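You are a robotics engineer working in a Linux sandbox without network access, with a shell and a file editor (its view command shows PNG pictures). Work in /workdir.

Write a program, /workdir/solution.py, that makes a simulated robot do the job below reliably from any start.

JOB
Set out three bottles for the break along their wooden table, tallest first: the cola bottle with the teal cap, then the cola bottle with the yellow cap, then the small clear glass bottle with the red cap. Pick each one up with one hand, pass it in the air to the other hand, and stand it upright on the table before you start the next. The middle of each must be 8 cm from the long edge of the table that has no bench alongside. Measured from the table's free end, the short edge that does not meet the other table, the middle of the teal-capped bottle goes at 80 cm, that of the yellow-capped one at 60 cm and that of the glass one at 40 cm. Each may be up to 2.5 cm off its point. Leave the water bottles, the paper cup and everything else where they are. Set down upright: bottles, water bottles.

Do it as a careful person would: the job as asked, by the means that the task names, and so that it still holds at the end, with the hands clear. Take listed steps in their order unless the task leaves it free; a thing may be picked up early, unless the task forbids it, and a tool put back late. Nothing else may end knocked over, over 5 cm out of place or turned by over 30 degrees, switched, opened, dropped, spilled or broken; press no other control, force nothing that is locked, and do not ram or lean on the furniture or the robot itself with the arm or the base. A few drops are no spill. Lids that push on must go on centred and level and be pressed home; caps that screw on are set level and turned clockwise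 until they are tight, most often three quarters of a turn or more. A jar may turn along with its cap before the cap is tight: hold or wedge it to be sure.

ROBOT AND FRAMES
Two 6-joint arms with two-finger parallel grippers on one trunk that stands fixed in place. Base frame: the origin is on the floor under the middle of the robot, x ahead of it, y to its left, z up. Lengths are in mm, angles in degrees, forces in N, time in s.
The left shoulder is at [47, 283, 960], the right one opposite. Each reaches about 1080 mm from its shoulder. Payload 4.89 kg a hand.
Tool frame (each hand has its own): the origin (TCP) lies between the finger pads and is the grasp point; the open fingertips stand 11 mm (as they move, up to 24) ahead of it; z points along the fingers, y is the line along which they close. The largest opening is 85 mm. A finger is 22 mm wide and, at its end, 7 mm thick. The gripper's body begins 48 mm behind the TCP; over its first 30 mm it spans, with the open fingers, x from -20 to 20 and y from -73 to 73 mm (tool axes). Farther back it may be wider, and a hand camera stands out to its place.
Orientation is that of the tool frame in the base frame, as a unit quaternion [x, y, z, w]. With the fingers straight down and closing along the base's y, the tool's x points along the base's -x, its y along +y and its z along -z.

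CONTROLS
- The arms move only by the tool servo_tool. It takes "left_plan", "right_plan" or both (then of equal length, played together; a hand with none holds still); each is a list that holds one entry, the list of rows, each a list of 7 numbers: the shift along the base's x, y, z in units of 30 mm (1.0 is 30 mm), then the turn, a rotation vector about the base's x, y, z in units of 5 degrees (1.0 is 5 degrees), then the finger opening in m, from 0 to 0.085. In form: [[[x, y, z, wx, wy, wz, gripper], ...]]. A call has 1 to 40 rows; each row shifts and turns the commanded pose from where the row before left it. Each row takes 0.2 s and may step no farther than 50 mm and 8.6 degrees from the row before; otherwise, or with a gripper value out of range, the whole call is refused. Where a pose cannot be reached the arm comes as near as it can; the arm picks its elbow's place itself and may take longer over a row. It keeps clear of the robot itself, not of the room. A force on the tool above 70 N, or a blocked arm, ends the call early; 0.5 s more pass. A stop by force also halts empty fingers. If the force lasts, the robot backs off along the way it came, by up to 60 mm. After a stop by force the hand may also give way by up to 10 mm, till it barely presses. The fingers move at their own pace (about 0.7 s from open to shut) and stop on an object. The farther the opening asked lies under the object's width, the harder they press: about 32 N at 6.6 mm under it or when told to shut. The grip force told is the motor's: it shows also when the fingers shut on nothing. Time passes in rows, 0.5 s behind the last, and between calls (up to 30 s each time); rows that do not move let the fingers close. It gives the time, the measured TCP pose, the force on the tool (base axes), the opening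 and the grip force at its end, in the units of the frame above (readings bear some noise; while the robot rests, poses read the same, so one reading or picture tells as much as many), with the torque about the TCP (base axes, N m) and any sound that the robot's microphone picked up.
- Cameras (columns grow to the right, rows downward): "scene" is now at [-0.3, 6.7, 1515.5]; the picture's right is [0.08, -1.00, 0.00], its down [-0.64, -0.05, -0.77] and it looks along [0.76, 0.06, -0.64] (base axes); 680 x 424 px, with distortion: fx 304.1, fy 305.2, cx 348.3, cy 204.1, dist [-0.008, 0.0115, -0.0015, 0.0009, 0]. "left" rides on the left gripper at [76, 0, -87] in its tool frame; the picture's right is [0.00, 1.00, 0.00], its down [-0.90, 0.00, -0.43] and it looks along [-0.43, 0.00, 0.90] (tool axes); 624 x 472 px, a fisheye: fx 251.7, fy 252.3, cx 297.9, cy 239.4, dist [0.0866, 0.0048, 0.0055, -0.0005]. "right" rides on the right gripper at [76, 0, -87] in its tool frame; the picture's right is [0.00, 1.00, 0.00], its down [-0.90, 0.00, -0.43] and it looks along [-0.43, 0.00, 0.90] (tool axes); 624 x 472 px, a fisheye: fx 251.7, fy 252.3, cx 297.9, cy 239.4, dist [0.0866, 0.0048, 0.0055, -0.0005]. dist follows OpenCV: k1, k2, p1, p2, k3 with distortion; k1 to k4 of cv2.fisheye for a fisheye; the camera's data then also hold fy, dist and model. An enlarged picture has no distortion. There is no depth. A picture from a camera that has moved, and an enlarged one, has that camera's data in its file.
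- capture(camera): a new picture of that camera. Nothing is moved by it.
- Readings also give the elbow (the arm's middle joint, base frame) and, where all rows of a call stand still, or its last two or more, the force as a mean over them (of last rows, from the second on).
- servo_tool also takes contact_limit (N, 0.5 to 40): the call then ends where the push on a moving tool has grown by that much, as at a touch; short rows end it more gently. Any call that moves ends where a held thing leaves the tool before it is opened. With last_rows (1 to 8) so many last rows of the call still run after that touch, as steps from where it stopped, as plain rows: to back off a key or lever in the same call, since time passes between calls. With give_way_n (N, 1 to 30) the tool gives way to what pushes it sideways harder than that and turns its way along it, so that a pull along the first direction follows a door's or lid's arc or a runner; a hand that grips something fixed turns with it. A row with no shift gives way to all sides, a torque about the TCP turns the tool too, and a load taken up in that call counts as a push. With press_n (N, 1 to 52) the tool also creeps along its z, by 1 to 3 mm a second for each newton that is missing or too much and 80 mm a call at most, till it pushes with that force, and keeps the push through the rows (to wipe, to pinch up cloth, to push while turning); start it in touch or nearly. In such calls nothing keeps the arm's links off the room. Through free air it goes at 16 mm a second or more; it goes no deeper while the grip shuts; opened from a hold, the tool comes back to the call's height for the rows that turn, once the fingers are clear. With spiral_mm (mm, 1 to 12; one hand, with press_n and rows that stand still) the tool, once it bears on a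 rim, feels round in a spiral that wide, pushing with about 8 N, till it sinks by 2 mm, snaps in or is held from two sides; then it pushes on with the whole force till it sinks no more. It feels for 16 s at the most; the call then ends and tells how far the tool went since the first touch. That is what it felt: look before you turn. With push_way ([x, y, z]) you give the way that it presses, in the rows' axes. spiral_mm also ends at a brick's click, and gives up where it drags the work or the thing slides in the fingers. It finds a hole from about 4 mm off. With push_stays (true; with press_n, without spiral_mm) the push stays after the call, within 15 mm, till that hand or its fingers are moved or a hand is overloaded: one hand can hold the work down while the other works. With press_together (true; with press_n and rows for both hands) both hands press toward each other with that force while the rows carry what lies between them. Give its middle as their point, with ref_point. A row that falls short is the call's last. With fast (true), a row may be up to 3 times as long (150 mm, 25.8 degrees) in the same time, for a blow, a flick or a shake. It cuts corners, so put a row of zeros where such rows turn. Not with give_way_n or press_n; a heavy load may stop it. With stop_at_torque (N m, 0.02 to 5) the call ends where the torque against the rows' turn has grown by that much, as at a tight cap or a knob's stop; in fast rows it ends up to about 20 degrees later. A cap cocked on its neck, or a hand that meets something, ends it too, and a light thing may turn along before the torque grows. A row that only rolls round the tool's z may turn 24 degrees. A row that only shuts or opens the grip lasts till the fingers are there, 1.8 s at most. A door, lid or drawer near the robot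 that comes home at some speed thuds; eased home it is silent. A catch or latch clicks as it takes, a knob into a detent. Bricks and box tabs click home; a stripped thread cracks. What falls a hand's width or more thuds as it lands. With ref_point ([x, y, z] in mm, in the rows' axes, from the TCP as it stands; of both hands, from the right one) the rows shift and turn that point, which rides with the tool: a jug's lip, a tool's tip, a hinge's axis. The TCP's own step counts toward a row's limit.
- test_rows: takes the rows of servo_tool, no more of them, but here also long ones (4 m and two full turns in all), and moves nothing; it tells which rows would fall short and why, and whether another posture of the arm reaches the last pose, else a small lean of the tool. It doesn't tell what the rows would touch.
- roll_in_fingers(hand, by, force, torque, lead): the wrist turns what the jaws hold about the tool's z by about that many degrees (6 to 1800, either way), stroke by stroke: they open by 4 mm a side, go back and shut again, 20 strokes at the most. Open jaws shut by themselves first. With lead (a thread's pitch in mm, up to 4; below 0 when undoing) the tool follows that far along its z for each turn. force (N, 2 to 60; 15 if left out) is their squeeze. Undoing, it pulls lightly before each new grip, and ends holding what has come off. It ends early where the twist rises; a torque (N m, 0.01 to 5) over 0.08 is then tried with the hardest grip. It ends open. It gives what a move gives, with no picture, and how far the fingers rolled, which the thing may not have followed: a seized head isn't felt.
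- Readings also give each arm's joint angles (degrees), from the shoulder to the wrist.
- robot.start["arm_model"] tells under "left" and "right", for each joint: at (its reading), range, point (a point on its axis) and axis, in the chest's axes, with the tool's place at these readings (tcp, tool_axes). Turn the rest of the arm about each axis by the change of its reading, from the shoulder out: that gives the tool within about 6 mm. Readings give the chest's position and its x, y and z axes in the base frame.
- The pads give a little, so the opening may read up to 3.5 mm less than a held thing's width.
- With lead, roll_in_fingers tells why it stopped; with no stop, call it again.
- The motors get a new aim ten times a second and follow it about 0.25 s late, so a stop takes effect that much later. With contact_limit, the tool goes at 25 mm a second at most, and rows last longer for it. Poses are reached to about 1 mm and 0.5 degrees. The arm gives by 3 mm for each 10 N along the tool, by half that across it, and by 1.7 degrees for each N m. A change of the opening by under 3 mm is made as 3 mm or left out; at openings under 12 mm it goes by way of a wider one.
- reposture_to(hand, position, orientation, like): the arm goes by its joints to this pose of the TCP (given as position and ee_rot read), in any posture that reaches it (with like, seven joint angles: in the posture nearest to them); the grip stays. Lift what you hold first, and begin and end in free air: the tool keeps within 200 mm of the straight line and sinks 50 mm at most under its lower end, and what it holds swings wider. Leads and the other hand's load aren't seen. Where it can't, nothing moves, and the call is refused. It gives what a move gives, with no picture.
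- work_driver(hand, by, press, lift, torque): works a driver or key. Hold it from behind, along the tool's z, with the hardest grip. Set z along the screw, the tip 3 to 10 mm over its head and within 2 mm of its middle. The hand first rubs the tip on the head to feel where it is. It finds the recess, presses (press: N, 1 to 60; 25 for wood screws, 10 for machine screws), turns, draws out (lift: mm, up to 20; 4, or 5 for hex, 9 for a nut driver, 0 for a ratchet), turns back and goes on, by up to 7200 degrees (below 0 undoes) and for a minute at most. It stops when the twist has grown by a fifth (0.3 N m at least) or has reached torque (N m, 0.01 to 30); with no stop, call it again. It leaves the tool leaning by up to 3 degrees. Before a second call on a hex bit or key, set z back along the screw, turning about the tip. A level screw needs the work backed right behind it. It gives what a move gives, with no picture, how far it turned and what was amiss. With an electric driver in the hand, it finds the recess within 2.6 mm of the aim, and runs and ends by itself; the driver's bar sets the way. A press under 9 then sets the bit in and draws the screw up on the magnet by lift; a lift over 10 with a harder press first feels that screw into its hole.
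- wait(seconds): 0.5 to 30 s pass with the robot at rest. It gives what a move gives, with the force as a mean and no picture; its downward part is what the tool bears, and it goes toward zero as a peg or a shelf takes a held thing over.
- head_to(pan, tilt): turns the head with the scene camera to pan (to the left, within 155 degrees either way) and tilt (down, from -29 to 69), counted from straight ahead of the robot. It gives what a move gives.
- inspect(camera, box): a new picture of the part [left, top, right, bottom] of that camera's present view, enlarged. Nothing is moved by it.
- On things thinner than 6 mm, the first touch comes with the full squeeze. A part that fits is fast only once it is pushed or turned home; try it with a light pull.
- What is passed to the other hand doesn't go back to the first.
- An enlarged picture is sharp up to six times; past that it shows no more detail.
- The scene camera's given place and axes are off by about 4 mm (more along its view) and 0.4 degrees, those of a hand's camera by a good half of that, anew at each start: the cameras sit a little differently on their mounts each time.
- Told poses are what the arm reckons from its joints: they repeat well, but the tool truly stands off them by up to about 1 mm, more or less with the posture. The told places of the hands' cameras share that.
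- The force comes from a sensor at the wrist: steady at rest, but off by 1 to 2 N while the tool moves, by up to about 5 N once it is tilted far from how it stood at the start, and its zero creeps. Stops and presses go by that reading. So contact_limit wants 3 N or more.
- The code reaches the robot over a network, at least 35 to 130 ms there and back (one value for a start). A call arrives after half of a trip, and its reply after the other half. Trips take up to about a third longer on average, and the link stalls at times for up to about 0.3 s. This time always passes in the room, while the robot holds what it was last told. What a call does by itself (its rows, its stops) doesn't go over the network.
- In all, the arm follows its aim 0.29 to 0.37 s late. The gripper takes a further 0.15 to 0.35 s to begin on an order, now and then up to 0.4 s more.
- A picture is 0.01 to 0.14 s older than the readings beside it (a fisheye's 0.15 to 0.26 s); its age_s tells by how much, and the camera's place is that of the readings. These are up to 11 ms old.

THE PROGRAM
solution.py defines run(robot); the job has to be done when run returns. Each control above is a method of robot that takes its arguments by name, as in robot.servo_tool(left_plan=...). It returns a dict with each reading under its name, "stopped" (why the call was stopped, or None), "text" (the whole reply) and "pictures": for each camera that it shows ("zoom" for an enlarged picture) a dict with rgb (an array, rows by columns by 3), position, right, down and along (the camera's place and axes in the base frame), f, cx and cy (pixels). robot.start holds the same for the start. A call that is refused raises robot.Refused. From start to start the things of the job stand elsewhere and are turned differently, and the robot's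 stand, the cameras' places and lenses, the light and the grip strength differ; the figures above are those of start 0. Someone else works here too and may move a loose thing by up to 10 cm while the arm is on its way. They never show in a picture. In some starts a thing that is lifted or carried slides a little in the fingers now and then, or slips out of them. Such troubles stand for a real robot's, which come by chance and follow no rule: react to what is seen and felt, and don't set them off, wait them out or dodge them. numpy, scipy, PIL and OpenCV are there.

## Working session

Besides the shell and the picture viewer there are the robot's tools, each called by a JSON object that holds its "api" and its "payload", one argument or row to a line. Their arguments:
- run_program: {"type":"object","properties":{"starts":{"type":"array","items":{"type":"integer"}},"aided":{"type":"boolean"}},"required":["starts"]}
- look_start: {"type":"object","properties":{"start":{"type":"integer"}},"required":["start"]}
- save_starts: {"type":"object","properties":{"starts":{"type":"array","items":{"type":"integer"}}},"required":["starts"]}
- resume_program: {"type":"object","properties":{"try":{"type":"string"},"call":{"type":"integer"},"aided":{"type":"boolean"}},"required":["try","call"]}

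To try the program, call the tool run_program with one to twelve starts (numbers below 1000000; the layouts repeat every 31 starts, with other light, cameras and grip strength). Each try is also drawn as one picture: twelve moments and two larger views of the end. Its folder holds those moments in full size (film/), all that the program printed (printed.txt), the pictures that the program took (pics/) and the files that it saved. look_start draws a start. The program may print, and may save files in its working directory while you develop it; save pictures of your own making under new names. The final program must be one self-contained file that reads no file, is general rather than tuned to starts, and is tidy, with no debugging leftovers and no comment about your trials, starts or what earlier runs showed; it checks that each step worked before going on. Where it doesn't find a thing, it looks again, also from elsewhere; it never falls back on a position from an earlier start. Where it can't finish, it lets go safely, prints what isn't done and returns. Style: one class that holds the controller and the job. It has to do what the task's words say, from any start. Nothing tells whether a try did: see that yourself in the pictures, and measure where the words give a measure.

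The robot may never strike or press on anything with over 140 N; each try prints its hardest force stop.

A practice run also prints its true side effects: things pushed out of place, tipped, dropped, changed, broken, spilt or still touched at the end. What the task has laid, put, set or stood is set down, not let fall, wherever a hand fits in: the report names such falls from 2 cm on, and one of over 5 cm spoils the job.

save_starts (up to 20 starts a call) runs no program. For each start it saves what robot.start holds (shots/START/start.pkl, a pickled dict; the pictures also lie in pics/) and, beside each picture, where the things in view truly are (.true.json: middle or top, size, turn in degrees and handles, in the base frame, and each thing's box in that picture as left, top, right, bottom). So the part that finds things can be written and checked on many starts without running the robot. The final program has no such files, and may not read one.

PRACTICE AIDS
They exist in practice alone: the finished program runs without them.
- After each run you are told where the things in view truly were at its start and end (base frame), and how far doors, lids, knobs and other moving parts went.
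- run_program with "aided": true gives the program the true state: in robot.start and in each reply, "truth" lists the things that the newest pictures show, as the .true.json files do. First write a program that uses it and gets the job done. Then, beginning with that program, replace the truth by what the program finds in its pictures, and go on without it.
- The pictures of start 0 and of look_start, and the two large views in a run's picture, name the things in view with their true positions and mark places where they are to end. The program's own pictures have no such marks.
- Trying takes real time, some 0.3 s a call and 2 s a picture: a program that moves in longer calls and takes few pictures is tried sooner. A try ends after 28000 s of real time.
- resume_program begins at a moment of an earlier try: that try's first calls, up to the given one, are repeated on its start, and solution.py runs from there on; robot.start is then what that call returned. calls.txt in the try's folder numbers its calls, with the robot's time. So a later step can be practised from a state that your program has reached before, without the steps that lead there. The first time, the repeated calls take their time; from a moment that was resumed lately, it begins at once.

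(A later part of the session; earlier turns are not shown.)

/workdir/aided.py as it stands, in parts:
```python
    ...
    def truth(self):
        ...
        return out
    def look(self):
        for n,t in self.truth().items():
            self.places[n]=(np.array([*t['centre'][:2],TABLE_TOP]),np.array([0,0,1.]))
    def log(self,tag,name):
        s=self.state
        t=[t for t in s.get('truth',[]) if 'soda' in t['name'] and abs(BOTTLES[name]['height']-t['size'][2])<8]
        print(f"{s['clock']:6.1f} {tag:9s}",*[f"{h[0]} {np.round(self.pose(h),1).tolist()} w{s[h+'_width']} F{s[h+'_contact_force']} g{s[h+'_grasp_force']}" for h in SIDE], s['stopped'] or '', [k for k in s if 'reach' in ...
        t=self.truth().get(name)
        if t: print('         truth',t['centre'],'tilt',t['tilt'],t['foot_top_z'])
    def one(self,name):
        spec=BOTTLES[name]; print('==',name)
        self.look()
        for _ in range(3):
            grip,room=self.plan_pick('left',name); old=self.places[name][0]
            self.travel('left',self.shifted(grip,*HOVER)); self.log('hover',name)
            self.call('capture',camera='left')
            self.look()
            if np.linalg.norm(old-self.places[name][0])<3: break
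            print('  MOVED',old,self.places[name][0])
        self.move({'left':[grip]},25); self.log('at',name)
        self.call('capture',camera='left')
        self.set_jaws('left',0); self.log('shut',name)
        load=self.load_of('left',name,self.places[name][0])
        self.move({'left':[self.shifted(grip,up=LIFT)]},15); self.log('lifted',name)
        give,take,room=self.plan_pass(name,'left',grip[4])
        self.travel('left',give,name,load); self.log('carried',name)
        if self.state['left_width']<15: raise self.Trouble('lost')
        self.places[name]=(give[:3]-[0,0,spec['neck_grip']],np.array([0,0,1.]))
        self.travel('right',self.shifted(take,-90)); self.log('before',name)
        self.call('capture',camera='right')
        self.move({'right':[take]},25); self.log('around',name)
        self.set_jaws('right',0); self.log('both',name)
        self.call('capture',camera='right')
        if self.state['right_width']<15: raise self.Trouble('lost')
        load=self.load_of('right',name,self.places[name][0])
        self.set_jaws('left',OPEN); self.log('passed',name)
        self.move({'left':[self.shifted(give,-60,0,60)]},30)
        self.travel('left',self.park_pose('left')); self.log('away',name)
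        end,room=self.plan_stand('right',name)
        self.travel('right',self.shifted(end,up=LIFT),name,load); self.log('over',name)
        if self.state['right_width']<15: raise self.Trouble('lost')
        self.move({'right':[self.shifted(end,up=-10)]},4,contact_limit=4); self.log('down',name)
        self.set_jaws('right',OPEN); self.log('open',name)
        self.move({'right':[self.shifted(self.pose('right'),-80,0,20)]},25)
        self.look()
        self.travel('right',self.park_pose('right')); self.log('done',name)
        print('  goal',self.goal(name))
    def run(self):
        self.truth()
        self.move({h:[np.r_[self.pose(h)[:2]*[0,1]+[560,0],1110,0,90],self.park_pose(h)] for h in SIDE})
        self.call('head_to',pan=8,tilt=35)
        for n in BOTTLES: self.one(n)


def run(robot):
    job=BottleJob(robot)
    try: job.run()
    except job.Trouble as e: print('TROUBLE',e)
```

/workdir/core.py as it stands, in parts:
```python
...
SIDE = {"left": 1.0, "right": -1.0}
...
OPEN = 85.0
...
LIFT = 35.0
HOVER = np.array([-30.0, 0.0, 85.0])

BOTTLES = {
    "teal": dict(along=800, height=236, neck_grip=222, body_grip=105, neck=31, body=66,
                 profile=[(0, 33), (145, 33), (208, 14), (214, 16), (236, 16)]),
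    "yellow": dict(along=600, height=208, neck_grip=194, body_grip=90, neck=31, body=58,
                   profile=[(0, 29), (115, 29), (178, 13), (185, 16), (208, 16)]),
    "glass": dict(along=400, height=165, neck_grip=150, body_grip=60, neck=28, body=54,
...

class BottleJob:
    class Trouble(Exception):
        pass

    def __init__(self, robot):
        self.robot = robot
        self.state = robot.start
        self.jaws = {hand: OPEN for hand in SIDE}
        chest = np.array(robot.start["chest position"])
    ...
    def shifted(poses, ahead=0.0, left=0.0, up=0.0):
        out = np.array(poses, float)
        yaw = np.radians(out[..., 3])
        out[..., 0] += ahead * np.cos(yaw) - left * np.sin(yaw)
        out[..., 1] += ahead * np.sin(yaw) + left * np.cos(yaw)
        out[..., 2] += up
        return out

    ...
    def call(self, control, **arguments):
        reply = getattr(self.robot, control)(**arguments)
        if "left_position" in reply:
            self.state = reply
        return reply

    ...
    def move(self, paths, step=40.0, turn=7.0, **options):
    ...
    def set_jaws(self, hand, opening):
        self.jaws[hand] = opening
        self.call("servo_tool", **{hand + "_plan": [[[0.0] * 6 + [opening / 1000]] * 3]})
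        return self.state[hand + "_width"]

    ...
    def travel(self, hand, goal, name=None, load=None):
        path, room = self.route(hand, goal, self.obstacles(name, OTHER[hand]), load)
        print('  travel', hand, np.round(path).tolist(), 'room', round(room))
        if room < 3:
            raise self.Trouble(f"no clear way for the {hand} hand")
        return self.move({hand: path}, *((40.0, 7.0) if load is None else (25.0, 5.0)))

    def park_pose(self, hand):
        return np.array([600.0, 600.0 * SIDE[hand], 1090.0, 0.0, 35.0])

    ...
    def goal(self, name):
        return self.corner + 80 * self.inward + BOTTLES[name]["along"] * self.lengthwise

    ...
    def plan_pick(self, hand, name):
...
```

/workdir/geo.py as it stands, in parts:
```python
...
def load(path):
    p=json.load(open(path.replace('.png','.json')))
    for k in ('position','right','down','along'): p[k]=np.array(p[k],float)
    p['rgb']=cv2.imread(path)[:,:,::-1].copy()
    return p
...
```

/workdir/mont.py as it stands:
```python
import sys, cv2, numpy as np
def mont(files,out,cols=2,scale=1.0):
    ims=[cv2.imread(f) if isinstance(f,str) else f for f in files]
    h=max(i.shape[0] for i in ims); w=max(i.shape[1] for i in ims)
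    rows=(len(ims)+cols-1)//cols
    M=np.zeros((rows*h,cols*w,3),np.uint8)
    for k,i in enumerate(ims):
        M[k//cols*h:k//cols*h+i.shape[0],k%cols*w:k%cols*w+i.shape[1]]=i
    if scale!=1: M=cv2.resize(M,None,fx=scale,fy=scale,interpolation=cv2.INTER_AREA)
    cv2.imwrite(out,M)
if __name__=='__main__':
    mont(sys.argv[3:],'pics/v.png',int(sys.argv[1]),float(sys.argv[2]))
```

View /workdir/runs/006_start0/film.png

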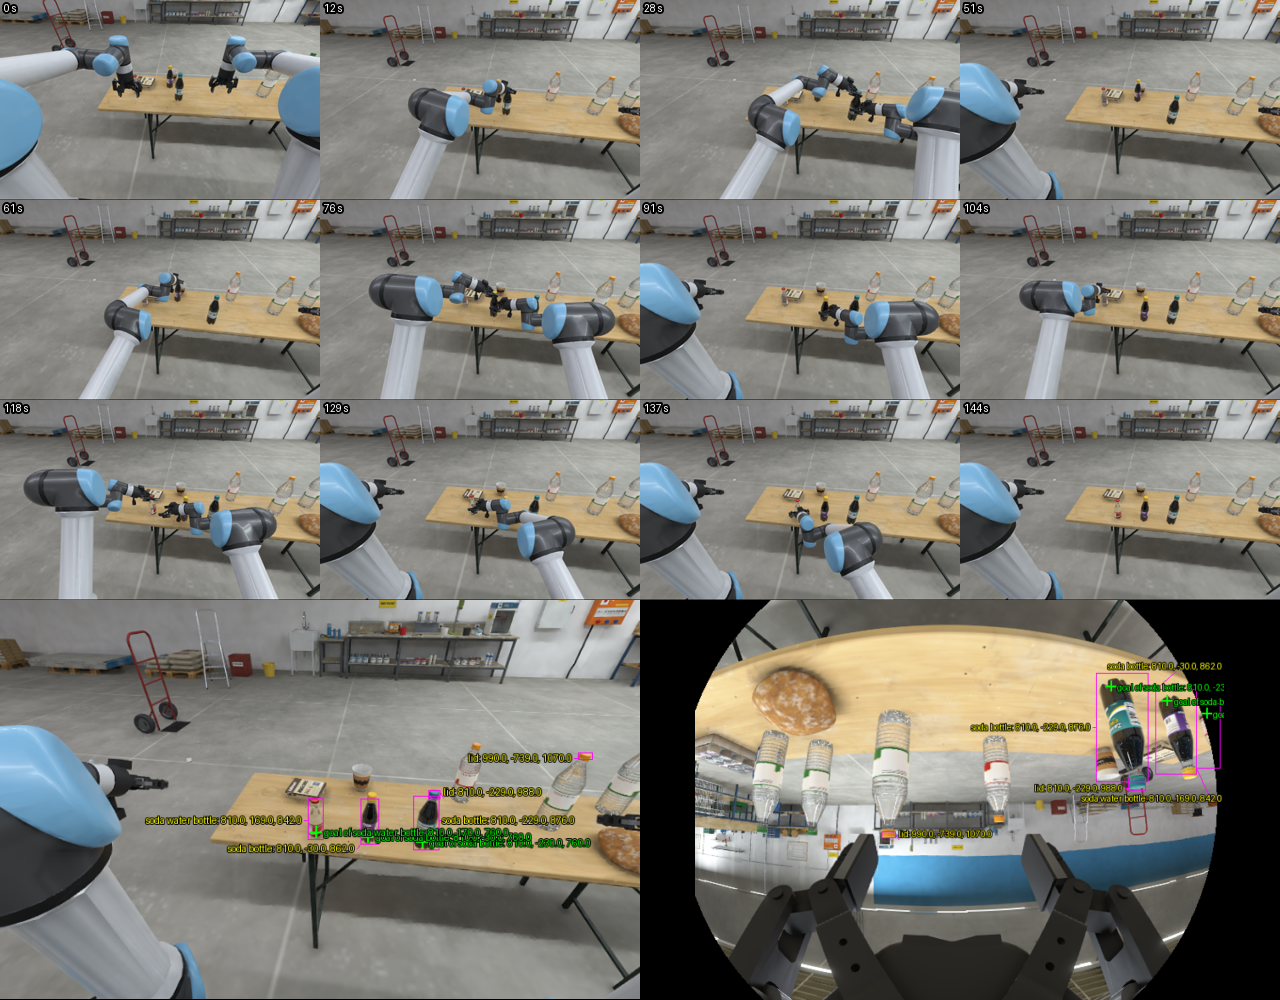

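```bash
cd /workdir; python3 - <<'E'
s=open('core.py').read()
s=s.replace("HOVER = np.array([-30.0, 0.0, 85.0])","HOVER = np.array([-15.0, 0.0, 105.0])")
s=s.replace("print(","LOG(")
s=s.replace("class BottleJob:","def LOG(*a):\n    with open('log.txt','a') as f: print(*a,file=f)\n\n\nclass BottleJob:")
open('core.py','w').write(s)
s=open('aided.py').read()
s=s.replace("print(f\"{s['clock']","LOG(f\"{s['clock']").replace("print('==',name)","LOG('==',name)").replace("print('  goal',self.goal(name))","t=self.truth().get(name); print(name,'off',t and np.array(t['centre'][:2])-self.goal(name),t and t['tilt'])")
s=s.replace("""        t=self.truth().get(name)
        if t: print('         truth',t['centre'],'tilt',t['tilt'],t['foot_top_z'])
""","""        if t: LOG('         truth',t[0]['centre'],'tilt',t[0]['tilt'],t[0]['foot_top_z'])
        if s['stopped'] and tag!='down': print(tag,name,s['stopped'][:200])
""")
s=s.replace("""    def look(self):
""","""    def shot(self,tag,control,**kw):
        import pickle
        r=self.call(control,**kw); self.nshot=getattr(self,'nshot',0)+1
        pickle.dump(dict(pic=list(r['pictures'].values())[0],truth=r['truth'],state={k:v for k,v in self.state.items() if k not in('pictures','arm_model')}),open(f'shot_{self.nshot:02d}_{tag}.pkl','wb'))
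        return list(r['pictures'].values())[0]
    def look(self):
""")
s=s.replace("""self.log('hover',name)
            self.call('capture',camera='left')""","""self.log('hover',name)
            self.shot('hover_'+name,'capture',camera='left')""")
s=s.replace("""self.log('at',name)
        self.call('capture',camera='left')""","""self.log('at',name)
        self.shot('at_'+name,'capture',camera='left')""")
s=s.replace("""self.log('before',name)
        self.call('capture',camera='right')""","""self.log('before',name)
        self.shot('before_'+name,'capture',camera='right')""")
s=s.replace("""self.log('both',name)
        self.call('capture',camera='right')""","""self.log('both',name)""")
s=s.replace("""        for n in BOTTLES: self.one(n)""","""        pic=self.shot('scene','capture',camera='scene')
        for y in (330,-100):
            d=np.array([self.corner[0]+230,y,850])-pic['position']; u=pic['cx']+pic['f']*(d@pic['right'])/(d@pic['along']); v=pic['cy']+pic['f']*(d@pic['down'])/(d@pic['along'])
            w=pic['f']*0.32; self.shot('tile','inspect',camera='scene',box=[int(u-w),int(v-w*.62),int(u+w),int(v+w*.62)])
        self.move({'left':[np.r_[self.corner+[-40,-170],1080,0,75]],'right':[np.r_[self.corner+[-40,-800],1080,0,75]]})
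        self.shot('edge_left','capture',camera='left'); self.shot('edge_right','capture',camera='right')
        self.move({h:[self.park_pose(h)] for h in SIDE})
        for n in BOTTLES: self.one(n)""")
s=s.replace("except job.Trouble as e: print('TROUBLE',e)","""except job.Trouble as e:
        print('TROUBLE',e,job.state['clock']); job.call('wait',seconds=2); print(job.truth())""")
s=s.replace("print('  MOVED',old,self.places[name][0])","print('  MOVED',name,old,self.places[name][0])")
open('aided.py','w').write(s)
E
cat core.py aided.py > solution.py
```

```text
(no output)
```

{"api": "run_program", "payload": {
  "starts": [1,2,3,4,5,6,7,8,9,10,11,12],
  "aided": true
}}

```text
start 1: the program ran to its end; ended at 144 s after 79 calls; force stops 0; side effects: none; picture: runs/007_start1/film.png
truly, at the start (base frame, mm): soda bottle middle [926.0, 140.0, 876.0], turned 173.0 degrees; far break table top [1030.0, -430.0, 760.0], turned 0.0 degrees; soda bottle middle [1027.0, 399.0, 862.0], turned -90.0 degrees; soda water bottle middle [905.0, 565.0, 842.0], turned -1.0 degrees; lid middle [926.0, 140.0, 988.0], turned 173.0 degrees; lid middle [1027.0, 399.0, 960.0], turned -90.0 degrees; large water bottle middle [1040.0, -405.0, 916.0], turned 0.0 degrees
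truly, at the end (base frame, mm): soda bottle middle [858.0, -133.0, 876.0], turned 107.0 degrees; far break table top [1030.0, -430.0, 760.0], turned 0.0 degrees; soda bottle middle [862.0, 71.0, 862.0], turned 175.0 degrees; soda water bottle middle [861.0, 269.0, 842.0], turned -15.0 degrees
teal off [-2. -3.] 0
yellow off [2. 1.] 0
glass off [ 1. -1.] 0

start 2: the program ran to its end; ended at 154 s after 79 calls; force stops 0; side effects: none; picture: runs/007_start2/film.png
truly, at the start (base frame, mm): soda bottle middle [1025.0, 36.0, 876.0], turned -69.0 degrees; far break table top [1030.0, -480.0, 760.0], turned 0.0 degrees; soda bottle middle [1080.0, 251.0, 862.0], turned -116.0 degrees; soda water bottle middle [957.0, 313.0, 842.0], turned 160.0 degrees
truly, at the end (base frame, mm): soda bottle middle [863.0, -172.0, 876.0], turned -134.0 degrees; far break table top [1030.0, -480.0, 760.0], turned 0.0 degrees; soda bottle middle [861.0, 22.0, 862.0], turned 132.0 degrees; soda water bottle middle [862.0, 221.0, 842.0], turned 60.0 degrees; lid middle [1040.0, -508.0, 1070.0], turned 0.0 degrees
teal off [3. 8.] 0
yellow off [1. 2.] 0
glass off [2. 1.] 0

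start 3: the program ran to its end; ended at 147 s after 79 calls; force stops 0; side effects: none; picture: runs/007_start3/film.png
truly, at the start (base frame, mm): soda bottle middle [860.0, 21.0, 876.0], turned -168.0 degrees; far break table top [980.0, -530.0, 760.0], turned 0.0 degrees; soda bottle middle [1047.0, 146.0, 862.0], turned 151.0 degrees; soda water bottle middle [898.0, 231.0, 842.0], turned 80.0 degrees; lid middle [860.0, 21.0, 988.0], turned -168.0 degrees
truly, at the end (base frame, mm): soda bottle middle [811.0, -229.0, 876.0], turned 128.0 degrees; far break table top [980.0, -530.0, 760.0], turned 0.0 degrees; soda bottle middle [810.0, -31.0, 862.0], turned 52.0 degrees; soda water bottle middle [812.0, 170.0, 842.0], turned -16.0 degrees; lid middle [990.0, -574.0, 1070.0], turned 0.0 degrees; lid middle [811.0, -229.0, 988.0], turned 128.0 degrees; large water bottle middle [990.0, -574.0, 916.0], turned 0.0 degrees
teal off [1. 1.] 0
yellow off [ 0. -1.] 0
glass off [2. 0.] 0

start 4: the program ran to its end; ended at 149 s after 79 calls; force stops 0; side effects: none; picture: runs/007_start4/film.png
truly, at the start (base frame, mm): soda bottle middle [905.0, -16.0, 876.0], turned 64.0 degrees; far break table top [1030.0, -530.0, 760.0], turned 0.0 degrees; soda bottle middle [1011.0, 51.0, 862.0], turned 22.0 degrees; soda water bottle middle [880.0, 311.0, 842.0], turned 69.0 degrees; lid middle [905.0, -16.0, 988.0], turned 64.0 degrees
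truly, at the end (base frame, mm): soda bottle middle [861.0, -230.0, 876.0], turned 2.0 degrees; far break table top [1030.0, -530.0, 760.0], turned 0.0 degrees; soda bottle middle [861.0, -29.0, 862.0], turned -61.0 degrees; soda water bottle middle [861.0, 171.0, 842.0], turned -39.0 degrees
teal off [1. 0.] 0
yellow off [1. 1.] 0
glass off [1. 1.] 0

start 5: the program ran to its end; ended at 144 s after 79 calls; force stops 0; side effects: none; picture: runs/007_start5/film.png
truly, at the start (base frame, mm): soda bottle middle [877.0, -98.0, 876.0], turned 173.0 degrees; far break table top [980.0, -430.0, 760.0], turned 0.0 degrees; soda bottle middle [961.0, 150.0, 862.0], turned 171.0 degrees; soda water bottle middle [868.0, 248.0, 842.0], turned -102.0 degrees; lid middle [877.0, -98.0, 988.0], turned 173.0 degrees
truly, at the end (base frame, mm): soda bottle middle [810.0, -130.0, 876.0], turned 119.0 degrees; far break table top [980.0, -430.0, 760.0], turned 0.0 degrees; soda bottle middle [810.0, 69.0, 862.0], turned 85.0 degrees; soda water bottle middle [810.0, 270.0, 842.0], turned 165.0 degrees; lid middle [990.0, -673.0, 1070.0], turned 0.0 degrees; large water bottle middle [990.0, -673.0, 916.0], turned 0.0 degrees; round loaf middle [844.0, -839.0, 799.0]
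teal off [0. 0.] 0
yellow off [ 0. -1.] 0
glass off [0. 0.] 0

start 6: the program ran to its end; ended at 148 s after 79 calls; force stops 0; side effects: none; picture: runs/007_start6/film.png
truly, at the start (base frame, mm): soda bottle middle [825.0, 32.0, 876.0], turned 86.0 degrees; far break table top [980.0, -530.0, 760.0], turned 0.0 degrees; soda bottle middle [1039.0, 164.0, 862.0], turned -126.0 degrees; soda water bottle middle [896.0, 359.0, 842.0], turned 106.0 degrees; lid middle [825.0, 32.0, 988.0], turned 86.0 degrees; lid middle [1039.0, 164.0, 960.0], turned -126.0 degrees; large water bottle middle [990.0, -577.0, 916.0], turned 0.0 degrees
truly, at the end (base frame, mm): soda bottle middle [809.0, -230.0, 876.0], turned 22.0 degrees; far break table top [980.0, -530.0, 760.0], turned 0.0 degrees; soda bottle middle [809.0, -29.0, 862.0], turned 148.0 degrees; soda water bottle middle [809.0, 170.0, 842.0], turned -2.0 degrees; lid middle [990.0, -577.0, 1070.0], turned 0.0 degrees; lid middle [809.0, -230.0, 988.0], turned 22.0 degrees; large water bottle middle [990.0, -577.0, 916.0], turned 0.0 degrees
teal off [-1.  0.] 0
yellow off [-1.  1.] 0
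glass off [-1.  0.] 0

start 7: the program ran to its end; ended at 142 s after 79 calls; force stops 0; side effects: none; picture: runs/007_start7/film.png
truly, at the start (base frame, mm): soda bottle middle [950.0, 251.0, 876.0], turned -105.0 degrees; far break table top [1030.0, -480.0, 760.0], turned 0.0 degrees; soda bottle middle [1001.0, 352.0, 862.0], turned 10.0 degrees; soda water bottle middle [955.0, 499.0, 842.0], turned 146.0 degrees; lid middle [950.0, 251.0, 988.0], turned -105.0 degrees; lid middle [1001.0, 352.0, 960.0], turned 10.0 degrees; lid middle [1040.0, -453.0, 1070.0], turned 0.0 degrees
truly, at the end (base frame, mm): soda bottle middle [859.0, -178.0, 876.0], turned 179.0 degrees; far break table top [1030.0, -480.0, 760.0], turned 0.0 degrees; soda bottle middle [860.0, 20.0, 862.0], turned -86.0 degrees; soda water bottle middle [861.0, 219.0, 842.0], turned 32.0 degrees
teal off [-1.  2.] 0
yellow off [0. 0.] 0
glass off [ 1. -1.] 0

start 8: the program ran to its end; ended at 150 s after 79 calls; force stops 0; side effects: none; picture: runs/007_start8/film.png
truly, at the start (base frame, mm): soda bottle middle [1045.0, 151.0, 876.0], turned 95.0 degrees; far break table top [1030.0, -480.0, 760.0], turned 0.0 degrees; soda bottle middle [1085.0, 288.0, 862.0], turned -24.0 degrees; soda water bottle middle [815.0, 385.0, 842.0], turned -5.0 degrees
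truly, at the end (base frame, mm): soda bottle middle [862.0, -181.0, 876.0], turned 24.0 degrees; far break table top [1030.0, -480.0, 760.0], turned 0.0 degrees; soda bottle middle [861.0, 19.0, 862.0], turned -113.0 degrees; soda water bottle middle [861.0, 221.0, 842.0], turned -110.0 degrees
teal off [ 2. -1.] 0
yellow off [ 1. -1.] 0
glass off [1. 1.] 0

start 9: the program ran to its end; ended at 147 s after 79 calls; force stops 0; side effects: none; picture: runs/007_start9/film.png
truly, at the start (base frame, mm): soda bottle middle [916.0, 85.0, 876.0], turned -162.0 degrees; far break table top [1030.0, -530.0, 760.0], turned 0.0 degrees; soda bottle middle [1071.0, 155.0, 862.0], turned 49.0 degrees; soda water bottle middle [975.0, 265.0, 842.0], turned 109.0 degrees; lid middle [916.0, 85.0, 988.0], turned -162.0 degrees
truly, at the end (base frame, mm): soda bottle middle [861.0, -229.0, 876.0], turned 136.0 degrees; far break table top [1030.0, -530.0, 760.0], turned 0.0 degrees; soda bottle middle [860.0, -30.0, 862.0], turned -41.0 degrees; soda water bottle middle [859.0, 170.0, 842.0], turned 7.0 degrees; lid middle [1040.0, -590.0, 1070.0], turned 0.0 degrees
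teal off [1. 1.] 0
yellow off [0. 0.] 0
glass off [-1.  0.] 0

start 10: the program ran to its end; ended at 152 s after 79 calls; force stops 0; side effects: none; picture: runs/007_start10/film.png
truly, at the start (base frame, mm): soda bottle middle [979.0, 198.0, 876.0], turned -140.0 degrees; far break table top [1080.0, -530.0, 760.0], turned 0.0 degrees; soda bottle middle [1109.0, 227.0, 862.0], turned 61.0 degrees; soda water bottle middle [1040.0, 464.0, 842.0], turned 41.0 degrees; lid middle [979.0, 198.0, 988.0], turned -140.0 degrees
truly, at the end (base frame, mm): soda bottle middle [911.0, -229.0, 876.0], turned 149.0 degrees; far break table top [1080.0, -530.0, 760.0], turned 0.0 degrees; soda bottle middle [911.0, -30.0, 862.0], turned -33.0 degrees; soda water bottle middle [912.0, 171.0, 842.0], turned -68.0 degrees
teal off [1. 1.] 0
yellow off [1. 0.] 0
glass off [2. 1.] 0

start 11: the program ran to its end; ended at 143 s after 79 calls; force stops 0; side effects: none; picture: runs/007_start11/film.png
truly, at the start (base frame, mm): soda bottle middle [947.0, -120.0, 876.0], turned 31.0 degrees; far break table top [1030.0, -530.0, 760.0], turned 0.0 degrees; soda bottle middle [1051.0, 128.0, 862.0], turned 113.0 degrees; soda water bottle middle [880.0, 181.0, 842.0], turned 26.0 degrees; lid middle [947.0, -120.0, 988.0], turned 31.0 degrees
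truly, at the end (base frame, mm): soda bottle middle [860.0, -231.0, 876.0], turned -23.0 degrees; far break table top [1030.0, -530.0, 760.0], turned 0.0 degrees; soda bottle middle [860.0, -32.0, 862.0], turned 52.0 degrees; soda water bottle middle [862.0, 170.0, 842.0], turned -69.0 degrees
teal off [ 0. -1.] 0
yellow off [ 0. -2.] 0
glass off [2. 0.] 0

start 12: the program ran to its end; ended at 141 s after 79 calls; force stops 0; side effects: none; picture: runs/007_start12/film.png
truly, at the start (base frame, mm): soda bottle middle [850.0, 163.0, 876.0], turned -34.0 degrees; far break table top [980.0, -530.0, 760.0], turned 0.0 degrees; soda bottle middle [1009.0, 252.0, 862.0], turned 52.0 degrees; soda water bottle middle [849.0, 421.0, 842.0], turned 2.0 degrees; lid middle [850.0, 163.0, 988.0], turned -33.0 degrees; lid middle [1009.0, 252.0, 960.0], turned 52.0 degrees
truly, at the end (base frame, mm): soda bottle middle [810.0, -230.0, 876.0], turned -106.0 degrees; far break table top [980.0, -530.0, 760.0], turned 0.0 degrees; soda bottle middle [811.0, -29.0, 862.0], turned -39.0 degrees; soda water bottle middle [811.0, 169.0, 842.0], turned -110.0 degrees; lid middle [990.0, -500.0, 1070.0], turned 0.0 degrees; lid middle [810.0, -230.0, 988.0], turned -106.0 degrees
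teal off [0. 0.] 0
yellow off [1. 1.] 0
glass off [ 1. -1.] 0
```

```bash
ls /workdir/runs
```

```text
002_start1
004_start0
005_start0
006_start0
007_start1
007_start10
007_start11
007_start12
007_start2
007_start3
007_start4
007_start5
007_start6
007_start7
007_start8
007_start9
```

```bash
cd /workdir; ls runs/007_start2 | tr '\n' ' '; cat > an.py <<'E'
import re,glob,sys,numpy as np
G={'teal':(222,105),'yellow':(194,90),'glass':(150,60)}
for d in sorted(glob.glob(sys.argv[1]),key=lambda s:int(s.split('start')[1])):
    L=open(d+'/log.txt').read().split('\n'); out=[]
    for i,l in enumerate(L):
        if l.startswith('=='): name=l.split()[1]; out.append('\n   '+name[:3])
        m=re.match(r'\s*([\d.]+) (\w+)\s+l \[(.*?)\] w([\d.]+) F\[(.*?)\] g([\d.]+) r \[(.*?)\] w([\d.]+) F\[(.*?)\] g([\d.]+)',l)
        if m and 'truth' in L[i+1]:
            t=re.match(r'\s*truth \[(.*?)\] tilt (\d+) \[(.*?),',L[i+1]); c=np.array(eval(t[1])); tag=m[2]
            if tag in('lifted','carried','before'): p=np.array(eval(m[3])); g=G[name][0]; w=m[4]; F=eval(m[5])[2]
            elif tag in('passed','over'): p=np.array(eval(m[7])); g=G[name][1]; w=m[8]; F=eval(m[9])[2]
            else: continue
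            out.append(f"{tag[:2]} {c[0]-p[0]:.0f},{c[1]-p[1]:.0f},{float(t[3])+g-p[2]:.0f} t{t[2]} w{float(w):.0f}"+(f" F{F:.0f}" if tag in('carried','over') else '')+';')
    print(d,m and m[6],*out)
E
python3 an.py 'runs/007*'
```

```text
calls.txt film film.png log.txt pics printed.txt shot_01_scene.pkl shot_02_tile.pkl shot_03_tile.pkl shot_04_edge_left.pkl shot_05_edge_right.pkl shot_06_hover_teal.pkl shot_07_at_teal.pkl shot_08_before_teal.pkl shot_09_hover_yellow.pkl shot_10_at_yellow.pkl shot_11_before_yellow.pkl shot_12_hover_glass.pkl shot_13_at_glass.pkl shot_14_before_glass.pkl solution.py runs/007_start1 None 
   tea li 1,-1,-1 t0 w31; ca -0,-2,-1 t0 w31 F-5; be -0,-2,-1 t0 w31; pa -1,-2,-1 t0 w62; ov -1,-1,-1 t0 w62 F0; 
   yel li -0,0,0 t0 w31; ca 0,0,0 t0 w31 F-4; be -0,-0,0 t0 w31; pa 1,0,-2 t1 w54; ov 1,1,-2 t1 w54 F1; 
   gla li 1,0,-0 t0 w30; ca 1,-0,-5 t0 w30 F-3; be 1,0,-5 t0 w30; pa 0,0,-5 t0 w53; ov 0,0,-5 t0 w53 F2;
runs/007_start2 None 
   tea li -0,0,-1 t1 w31; ca 0,4,-2 t1 w31 F-7; be 0,4,-2 t1 w31; pa 2,4,-1 t1 w61; ov 2,4,-1 t1 w61 F-0; 
   yel li -1,0,-1 t0 w31; ca 0,1,-0 t0 w31 F-6; be -0,1,-0 t0 w31; pa 0,2,-1 t1 w55; ov 2,1,-0 t1 w55 F-0; 
   gla li -1,0,-1 t1 w30; ca -1,1,-1 t1 w30 F-5; be -1,1,-1 t1 w30; pa 0,2,-0 t0 w54; ov 1,1,-1 t0 w54 F-0;
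runs/007_start3 None 
   tea li -1,0,0 t0 w31; ca -0,0,-0 t0 w31 F-4; be -0,1,0 t0 w31; pa 1,1,-1 t0 w61; ov 1,0,-1 t0 w61 F-2; 
   yel li 1,0,1 t0 w30; ca 2,-2,-0 t1 w30 F-2; be 1,-1,-0 t1 w30; pa -0,-1,0 t0 w55; ov -0,-2,0 t1 w55 F-2; 
   gla li -0,1,-25 t0 w30; ca 0,0,-26 t0 w30 F-2; be -0,0,-26 t0 w30; pa 1,0,-25 t0 w53; ov 1,0,-25 t1 w53 F-2;
runs/007_start4 None 
   tea li -1,1,-0 t0 w31; ca 1,0,0 t0 w31 F-6; be 0,-0,0 t0 w31; pa -0,0,1 t0 w62; ov -0,0,1 t0 w62 F-0; 
   yel li -1,1,-1 t1 w31; ca 0,0,-1 t0 w31 F-5; be 0,0,-1 t0 w31; pa 1,1,0 t1 w54; ov 1,1,-0 t1 w54 F-0; 
   gla li 0,0,0 t0 w30; ca 1,0,0 t0 w30 F-4; be 1,0,0 t0 w30; pa -0,0,-0 t1 w53; ov 0,0,-1 t1 w53 F-0;
runs/007_start5 None 
   tea li 1,-0,0 t0 w30; ca 1,-0,-0 t1 w30 F-8; be 1,-0,-0 t1 w30; pa -0,-0,-0 t0 w62; ov -1,0,-1 t0 w62 F0; 
   yel li -1,-1,-0 t0 w31; ca -0,-1,0 t0 w31 F-7; be 1,-1,0 t0 w31; pa -0,-0,-1 t0 w54; ov -0,-0,-0 t0 w54 F0; 
   gla li -0,-0,-0 t0 w30; ca 0,-1,0 t0 w30 F-7; be -0,-1,-0 t0 w30; pa 0,0,-1 t0 w54; ov 1,0,-0 t1 w54 F0;
runs/007_start6 None 
   tea li 0,-1,-1 t0 w31; ca 0,-2,-1 t0 w31 F-5; be -0,-2,-2 t0 w31; pa 0,0,-0 t0 w62; ov 0,-0,-1 t0 w62 F2; 
   yel li -1,0,-0 t1 w31; ca -1,-0,-1 t0 w31 F-4; be -1,-0,-1 t0 w31; pa -1,-1,-1 t0 w54; ov -1,-0,-1 t0 w54 F2; 
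   gla li 0,-1,-1 t0 w30; ca -0,-2,-1 t0 w30 F-3; be -1,-2,-1 t0 w30; pa -1,0,-1 t0 w53; ov -1,0,-2 t0 w53 F2;
runs/007_start7 None 
   tea li -1,0,-0 t1 w31; ca 0,1,-0 t0 w31 F-10; be -0,1,0 t0 w31; pa 1,2,-1 t0 w63; ov 0,2,-2 t1 w63 F5; 
   yel li 0,-1,-1 t1 w31; ca -0,-1,-1 t1 w31 F-8; be -1,-1,-1 t1 w31; pa -0,0,-1 t1 w55; ov -0,0,-1 t1 w55 F4; 
   gla li 0,-0,-1 t0 w30; ca -0,0,-0 t0 w30 F-6; be -0,0,0 t0 w30; pa -0,1,0 t1 w53; ov 0,0,-0 t0 w53 F4;
runs/007_start8 None 
   tea li -0,-1,-0 t1 w31; ca -1,0,-0 t0 w31 F-7; be -0,0,-0 t0 w31; pa 0,-0,0 t1 w62; ov -0,-0,-0 t1 w62 F1; 
   yel li 0,1,-0 t0 w31; ca 1,-0,-0 t1 w31 F-5; be 1,0,-1 t1 w31; pa 0,-0,-2 t1 w55; ov 0,-1,-1 t1 w55 F0; 
   gla li -0,-1,0 t0 w30; ca 0,1,0 t0 w30 F-4; be 0,0,-0 t0 w30; pa -0,1,-0 t0 w53; ov 1,-0,0 t0 w53 F1;
runs/007_start9 None 
   tea li -0,-0,-1 t0 w31; ca 1,1,-1 t1 w31 F-6; be 1,1,-1 t0 w31; pa 0,0,0 t0 w61; ov 1,0,-0 t1 w61 F-1; 
   yel li -1,-0,-2 t0 w31; ca -0,0,-1 t0 w31 F-4; be -0,-1,-1 t0 w31; pa 0,0,-2 t0 w55; ov 1,1,-2 t0 w55 F-1; 
   gla li 0,-1,-1 t1 w30; ca -0,-1,0 t1 w30 F-4; be -0,-1,0 t1 w30; pa -0,0,-1 t1 w53; ov -0,0,-1 t1 w53 F-1;
runs/007_start10 None 
   tea li -0,-1,-0 t0 w31; ca -1,0,-1 t0 w31 F-4; be -1,1,-1 t0 w31; pa 0,1,0 t0 w62; ov 1,1,-0 t0 w62 F-3; 
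   yel li -2,-0,-1 t1 w31; ca 0,1,-0 t0 w31 F-3; be -0,0,-1 t0 w31; pa -0,0,-0 t1 w54; ov 0,0,-1 t1 w54 F-2; 
   gla li -0,-0,0 t0 w30; ca 0,1,-1 t0 w30 F-3; be -0,1,-1 t0 w30; pa 1,0,-1 t0 w54; ov 1,0,-2 t1 w54 F-2;
runs/007_start11 None 
   tea li -1,-1,-1 t1 w31; ca -1,-1,-1 t0 w31 F-4; be -1,-0,-1 t0 w31; pa -0,0,-0 t0 w62; ov 0,0,-0 t0 w62 F-0; 
   yel li -0,-0,-0 t0 w31; ca -0,-1,0 t0 w31 F-3; be -0,-1,-0 t0 w31; pa -0,-1,-0 t0 w55; ov -0,-1,1 t0 w55 F-1; 
   gla li -0,0,-0 t0 w30; ca 1,-0,-0 t1 w30 F-2; be 1,-0,-0 t1 w30; pa 0,1,-1 t1 w54; ov 2,1,-1 t1 w54 F-1;
runs/007_start12 None 
   tea li -1,-2,-0 t1 w31; ca -0,-0,-1 t0 w31 F-6; be -1,1,-1 t0 w31; pa -0,0,-1 t0 w62; ov -0,0,-1 t0 w62 F-0; 
   yel li 1,-0,-0 t0 w31; ca 1,-0,-0 t1 w31 F-4; be 1,0,-0 t1 w31; pa 1,0,-1 t1 w55; ov 1,0,-1 t1 w55 F1; 
   gla li -0,0,-0 t0 w30; ca 0,-1,-0 t0 w30 F-3; be 0,-0,-0 t0 w30; pa -0,0,-0 t0 w53; ov -0,-0,-0 t1 w53 F2;
```

```bash
cd /workdir; sed -n '/== glass/,$p' runs/007_start3/log.txt | cut -c1-175 | head -24; cat > sh.py <<'E'
import pickle,glob,numpy as np,cv2
from mont import mont
def shot(run,tag,k=0):
    return pickle.load(open(sorted(glob.glob(f'runs/{run}/shot_*_{tag}.pkl'))[k],'rb'))
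def bgr(s): return s['pic']['rgb'][:,:,::-1].copy()
E
python3 -c "
from sh import *
r='007_start3'
mont([bgr(shot(r,t)) for t in ['hover_glass','at_glass','before_glass','hover_yellow','before_teal','edge_left']],'pics/v.png',3,0.75)"
```

```text
== glass
  pick [898. 231. 910. -13.  30.] room 120
  travel left [[883.0, 234.0, 1015.0, -13.0, 30.0]] room 81
 105.6 hover     l [883.1, 235.7, 1014.9, -12.6, 30.0] w85.3 F[1.1, -1.0, 0.1] g0.1 r [599.8, -600.7, 1090.1, 0.2, 35.0] w85.3 F[0.1, 0.4, -1.0] g0.1  []
         truth [898.0, 231.0, 842.0] tilt 0 [760.0, 925.0]
 107.8 at        l [898.0, 231.3, 910.0, -12.6, 29.8] w85.3 F[1.1, -1.2, 0.7] g0.0 r [599.8, -600.8, 1090.1, 0.2, 35.0] w85.3 F[0.0, 0.4, -1.2] g0.1  []
         truth [898.0, 231.0, 842.0] tilt 0 [760.0, 925.0]
 110.9 shut      l [898.0, 230.9, 909.9, -12.5, 29.9] w29.9 F[1.0, -0.1, 0.6] g27.9 r [599.8, -600.7, 1090.1, 0.2, 35.0] w85.3 F[-0.1, 0.5, -1.0] g0.0  []
         truth [898.0, 231.0, 843.0] tilt 0 [760.0, 925.0]
 112.5 lifted    l [898.2, 230.4, 944.4, -13.0, 29.9] w29.9 F[1.1, -0.8, -3.5] g28.4 r [599.9, -600.6, 1090.0, 0.2, 35.0] w85.3 F[-0.1, 0.5, -1.1] g0.1  []
         truth [898.0, 231.0, 851.0] tilt 0 [769.0, 934.0]
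  pass [810. 210. 945. -66.  30.] [810. 210. 855.  70.  25.] room 16 16
  travel left [[810.0, 210.0, 945.0, -66.0, 30.0]] room 131
 115.8 carried   l [810.0, 209.6, 946.4, -65.5, 30.2] w29.9 F[-1.0, -2.8, -2.3] g27.7 r [599.8, -600.7, 1090.1, 0.2, 35.0] w85.3 F[-0.1, 0.5, -1.2] g0.0  []
         truth [810.0, 210.0, 853.0] tilt 0 [770.0, 936.0]
  travel right [[644.0, -222.0, 972.0, -3.0, 32.0], [677.0, 62.0, 919.0, 67.0, 28.0], [779.0, 125.0, 855.0, 70.0, 25.0]] room 18
 121.8 before    l [810.3, 209.7, 946.2, -65.5, 30.2] w29.9 F[-0.9, -3.0, -2.5] g27.7 r [778.7, 125.4, 855.4, 69.8, 25.1] w85.3 F[1.1, 2.0, -2.1] g0.1  []
         truth [810.0, 210.0, 853.0] tilt 0 [770.0, 935.0]
 123.6 around    l [810.1, 209.8, 946.2, -65.5, 30.2] w29.9 F[-1.1, -2.8, -2.4] g27.6 r [810.1, 209.6, 855.5, 69.9, 25.0] w85.3 F[1.4, 1.4, -2.1] g0.1  []
         truth [810.0, 210.0, 853.0] tilt 0 [770.0, 935.0]
 126.6 both      l [810.2, 209.5, 946.1, -65.4, 30.2] w29.9 F[-0.1, -3.2, -2.6] g27.9 r [810.3, 209.5, 855.1, 69.9, 25.0] w53.0 F[0.4, 1.8, -1.9] g27.1  []
         truth [811.0, 210.0, 852.0] tilt 0 [770.0, 935.0]
 128.8 passed    l [810.5, 209.4, 946.7, -65.6, 30.2] w85.3 F[-1.2, -2.8, 1.2] g0.0 r [810.2, 209.7, 854.4, 69.8, 25.0] w53.0 F[1.7, 1.5, -1.9] g27.7  []
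         truth [811.0, 210.0, 852.0] tilt 0 [769.0, 935.0]
```

View /workdir/pics/v.png

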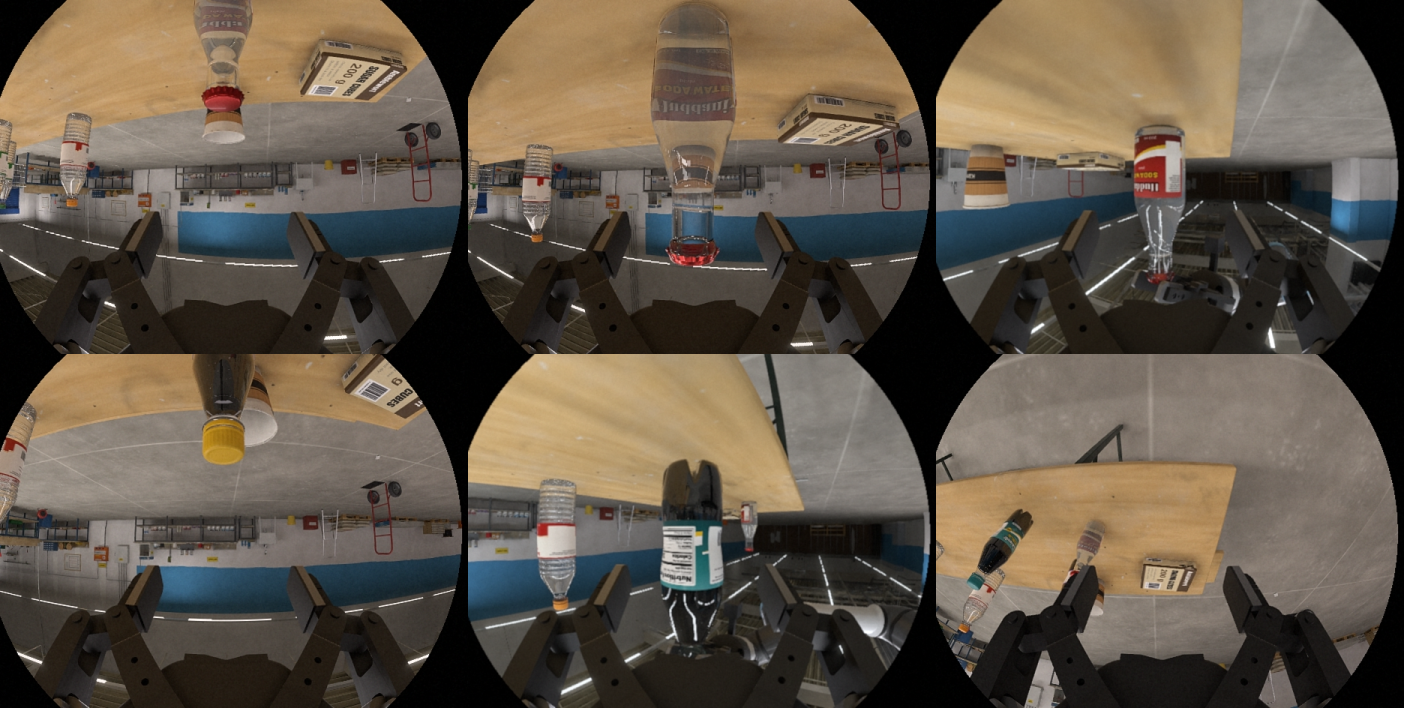

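```bash
cd /workdir; sed -n '52,64p' runs/007_start3/calls.txt | tr '\n' ';'; cat > exp.py <<'E'

def run(robot):
    job=BottleJob(robot); job.look()
    print([k for k in robot.start if 'left' not in k and 'right' not in k])
    name='glass'
    for h in (140,144,135):
        BOTTLES[name]['neck_grip']=h
        job.look()
        grip,room=job.plan_pick('left',name)
        job.travel('left',job.shifted(grip,*HOVER))
        job.move({'left':[grip]},25)
        job.set_jaws('left',0); job.log('shut',name)
        for k in range(1,4):
            job.move({'left':[job.shifted(grip,up=12*k)]},15); job.log('lifted',name)
        job.shot('held','capture',camera='left')
        job.move({'left':[job.shifted(grip,up=-5)]},4,contact_limit=4); job.log('down',name)
        job.set_jaws('left',OPEN)
        job.move({'left':[job.shifted(grip,*HOVER)]},25)
    print(''.join(l[:88]+'\n' for l in open('log.txt').read().split('\n')))
E
cat core.py aided.py exp.py > solution.py
```

```text
52 95.0 s servo_tool;53 96.7 s servo_tool;54 96.8 s capture;55 101.2 s servo_tool;56 101.3 s capture;57 101.3 s capture;58 105.6 s servo_tool;59 105.7 s capture;60 105.8 s capture;61 107.8 s servo_tool;62 107.8 s capture;63 110.9 s servo_tool;64 112.5 s servo_tool;
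```

{"api": "resume_program", "payload": {
  "try": "runs/007_start3",
  "call": 55,
  "aided": true
}}

```text
start 3: the program ran to its end; ended at 152 s after 34 calls; force stops 0; side effects: none; picture: runs/008_start3/film.png
truly, at the start (base frame, mm): soda bottle middle [860.0, 21.0, 876.0], turned -168.0 degrees; far break table top [980.0, -530.0, 760.0], turned 0.0 degrees; soda bottle middle [1047.0, 146.0, 862.0], turned 151.0 degrees; soda water bottle middle [898.0, 231.0, 842.0], turned 80.0 degrees; lid middle [860.0, 21.0, 988.0], turned -168.0 degrees
truly, at the end (base frame, mm): soda bottle middle [811.0, -229.0, 876.0], turned 128.0 degrees; far break table top [980.0, -530.0, 760.0], turned 0.0 degrees; soda bottle middle [810.0, -31.0, 862.0], turned 52.0 degrees; soda water bottle middle [858.0, 196.0, 842.0], turned 97.0 degrees; lid middle [810.0, -31.0, 960.0], turned 52.0 degrees; paper cup middle [1150.0, 176.0, 816.0], turned 0.0 degrees; lid middle [990.0, -574.0, 1070.0], turned 0.0 degrees; sugar cube box middle [1080.0, 426.0, 777.0], turned -8.0 degrees; lid middle [811.0, -229.0, 988.0], turned 128.0 degrees; large water bottle middle [990.0, -574.0, 916.0], turned 0.0 degrees
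.] room 110
  travel left [[883.0, 234.0, 1005.0, -13.0, 30.0]] room 72
 109.0 shut      l [897.9, 231.1, 899.6, -12.7, 29.9] w25.2 F[1.2, -1.5, 0.4] g27.5 r [5
         truth [898.0, 231.0, 843.0] tilt 0 [760.0, 925.0]
 110.2 lifted    l [898.5, 231.3, 911.9, -12.9, 29.9] w24.8 F[1.4, -0.8, -3.2] g27.9 r [
         truth [889.0, 234.0, 852.0] tilt 7 [767.0, 938.0]
 111.3 lifted    l [898.1, 231.2, 924.2, -12.7, 29.8] w24.8 F[1.2, -1.2, -3.2] g27.3 r [
         truth [889.0, 233.0, 865.0] tilt 7 [779.0, 950.0]
 112.5 lifted    l [897.9, 231.0, 936.2, -12.8, 30.3] w24.8 F[1.1, -1.0, -3.3] g27.7 r [
         truth [888.0, 233.0, 877.0] tilt 8 [791.0, 962.0]
 115.5 down      l [898.2, 230.5, 904.0, -12.8, 30.2] w24.8 F[1.2, -0.9, -1.7] g28.2 r [
         truth [888.0, 233.0, 844.0] tilt 8 [759.0, 930.0]
  pick [861. 195. 904. -16.  30.] room 114
  travel left [[847.0, 199.0, 1009.0, -16.0, 30.0]] room 59
 125.3 shut      l [860.4, 195.1, 904.9, -15.8, 30.0] w29.2 F[1.0, -1.0, 1.0] g27.9 r [5
         truth [861.0, 195.0, 843.0] tilt 0 [760.0, 925.0]
 126.5 lifted    l [861.7, 194.9, 915.5, -15.8, 30.0] w29.2 F[1.0, -1.1, -3.0] g27.7 r [
         truth [862.0, 195.0, 853.0] tilt 0 [771.0, 936.0]
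 127.6 lifted    l [861.1, 194.8, 928.1, -15.8, 30.0] w29.2 F[1.2, -0.9, -3.5] g27.7 r [
         truth [862.0, 195.0, 866.0] tilt 0 [783.0, 948.0]
 128.8 lifted    l [860.8, 195.4, 939.5, -15.8, 30.0] w25.2 F[0.9, -1.1, -3.1] g27.9 r [
         truth [861.0, 195.0, 879.0] tilt 2 [795.0, 963.0]
 132.0 down      l [860.6, 195.0, 903.7, -15.9, 29.9] w25.2 F[1.0, -1.2, -1.8] g27.9 r [
         truth [861.0, 195.0, 843.0] tilt 2 [759.0, 927.0]
  pick [858. 196. 895. -16.  30.] room 105
  travel left [[844.0, 200.0, 1000.0, -16.0, 30.0]] room 67
 141.5 shut      l [857.4, 195.7, 895.1, -15.8, 29.9] w25.5 F[1.2, -1.4, 0.8] g28.3 r [5
         truth [858.0, 196.0, 843.0] tilt 0 [760.0, 925.0]
 142.6 lifted    l [858.8, 195.9, 906.4, -15.3, 30.1] w25.5 F[1.4, -1.2, -3.3] g27.7 r [
         truth [859.0, 196.0, 854.0] tilt 0 [771.0, 936.0]
 143.8 lifted    l [857.8, 196.2, 919.9, -15.8, 30.1] w25.5 F[0.7, -1.2, -3.2] g28.2 r [
         truth [858.0, 196.0, 867.0] tilt 0 [785.0, 950.0]
 144.9 lifted    l [858.3, 196.2, 930.3, -15.8, 30.1] w25.5 F[1.1, -1.1, -3.2] g27.5 r [
         truth [858.0, 196.0, 878.0] tilt 0 [795.0, 960.0]
 148.1 down      l [858.5, 196.2, 895.2, -15.8, 30.1] w25.5 F[1.3, -1.4, -2.1] g27.9 r [
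         truth [858.0, 196.0, 843.0] tilt 0 [760.0, 925.0]
```

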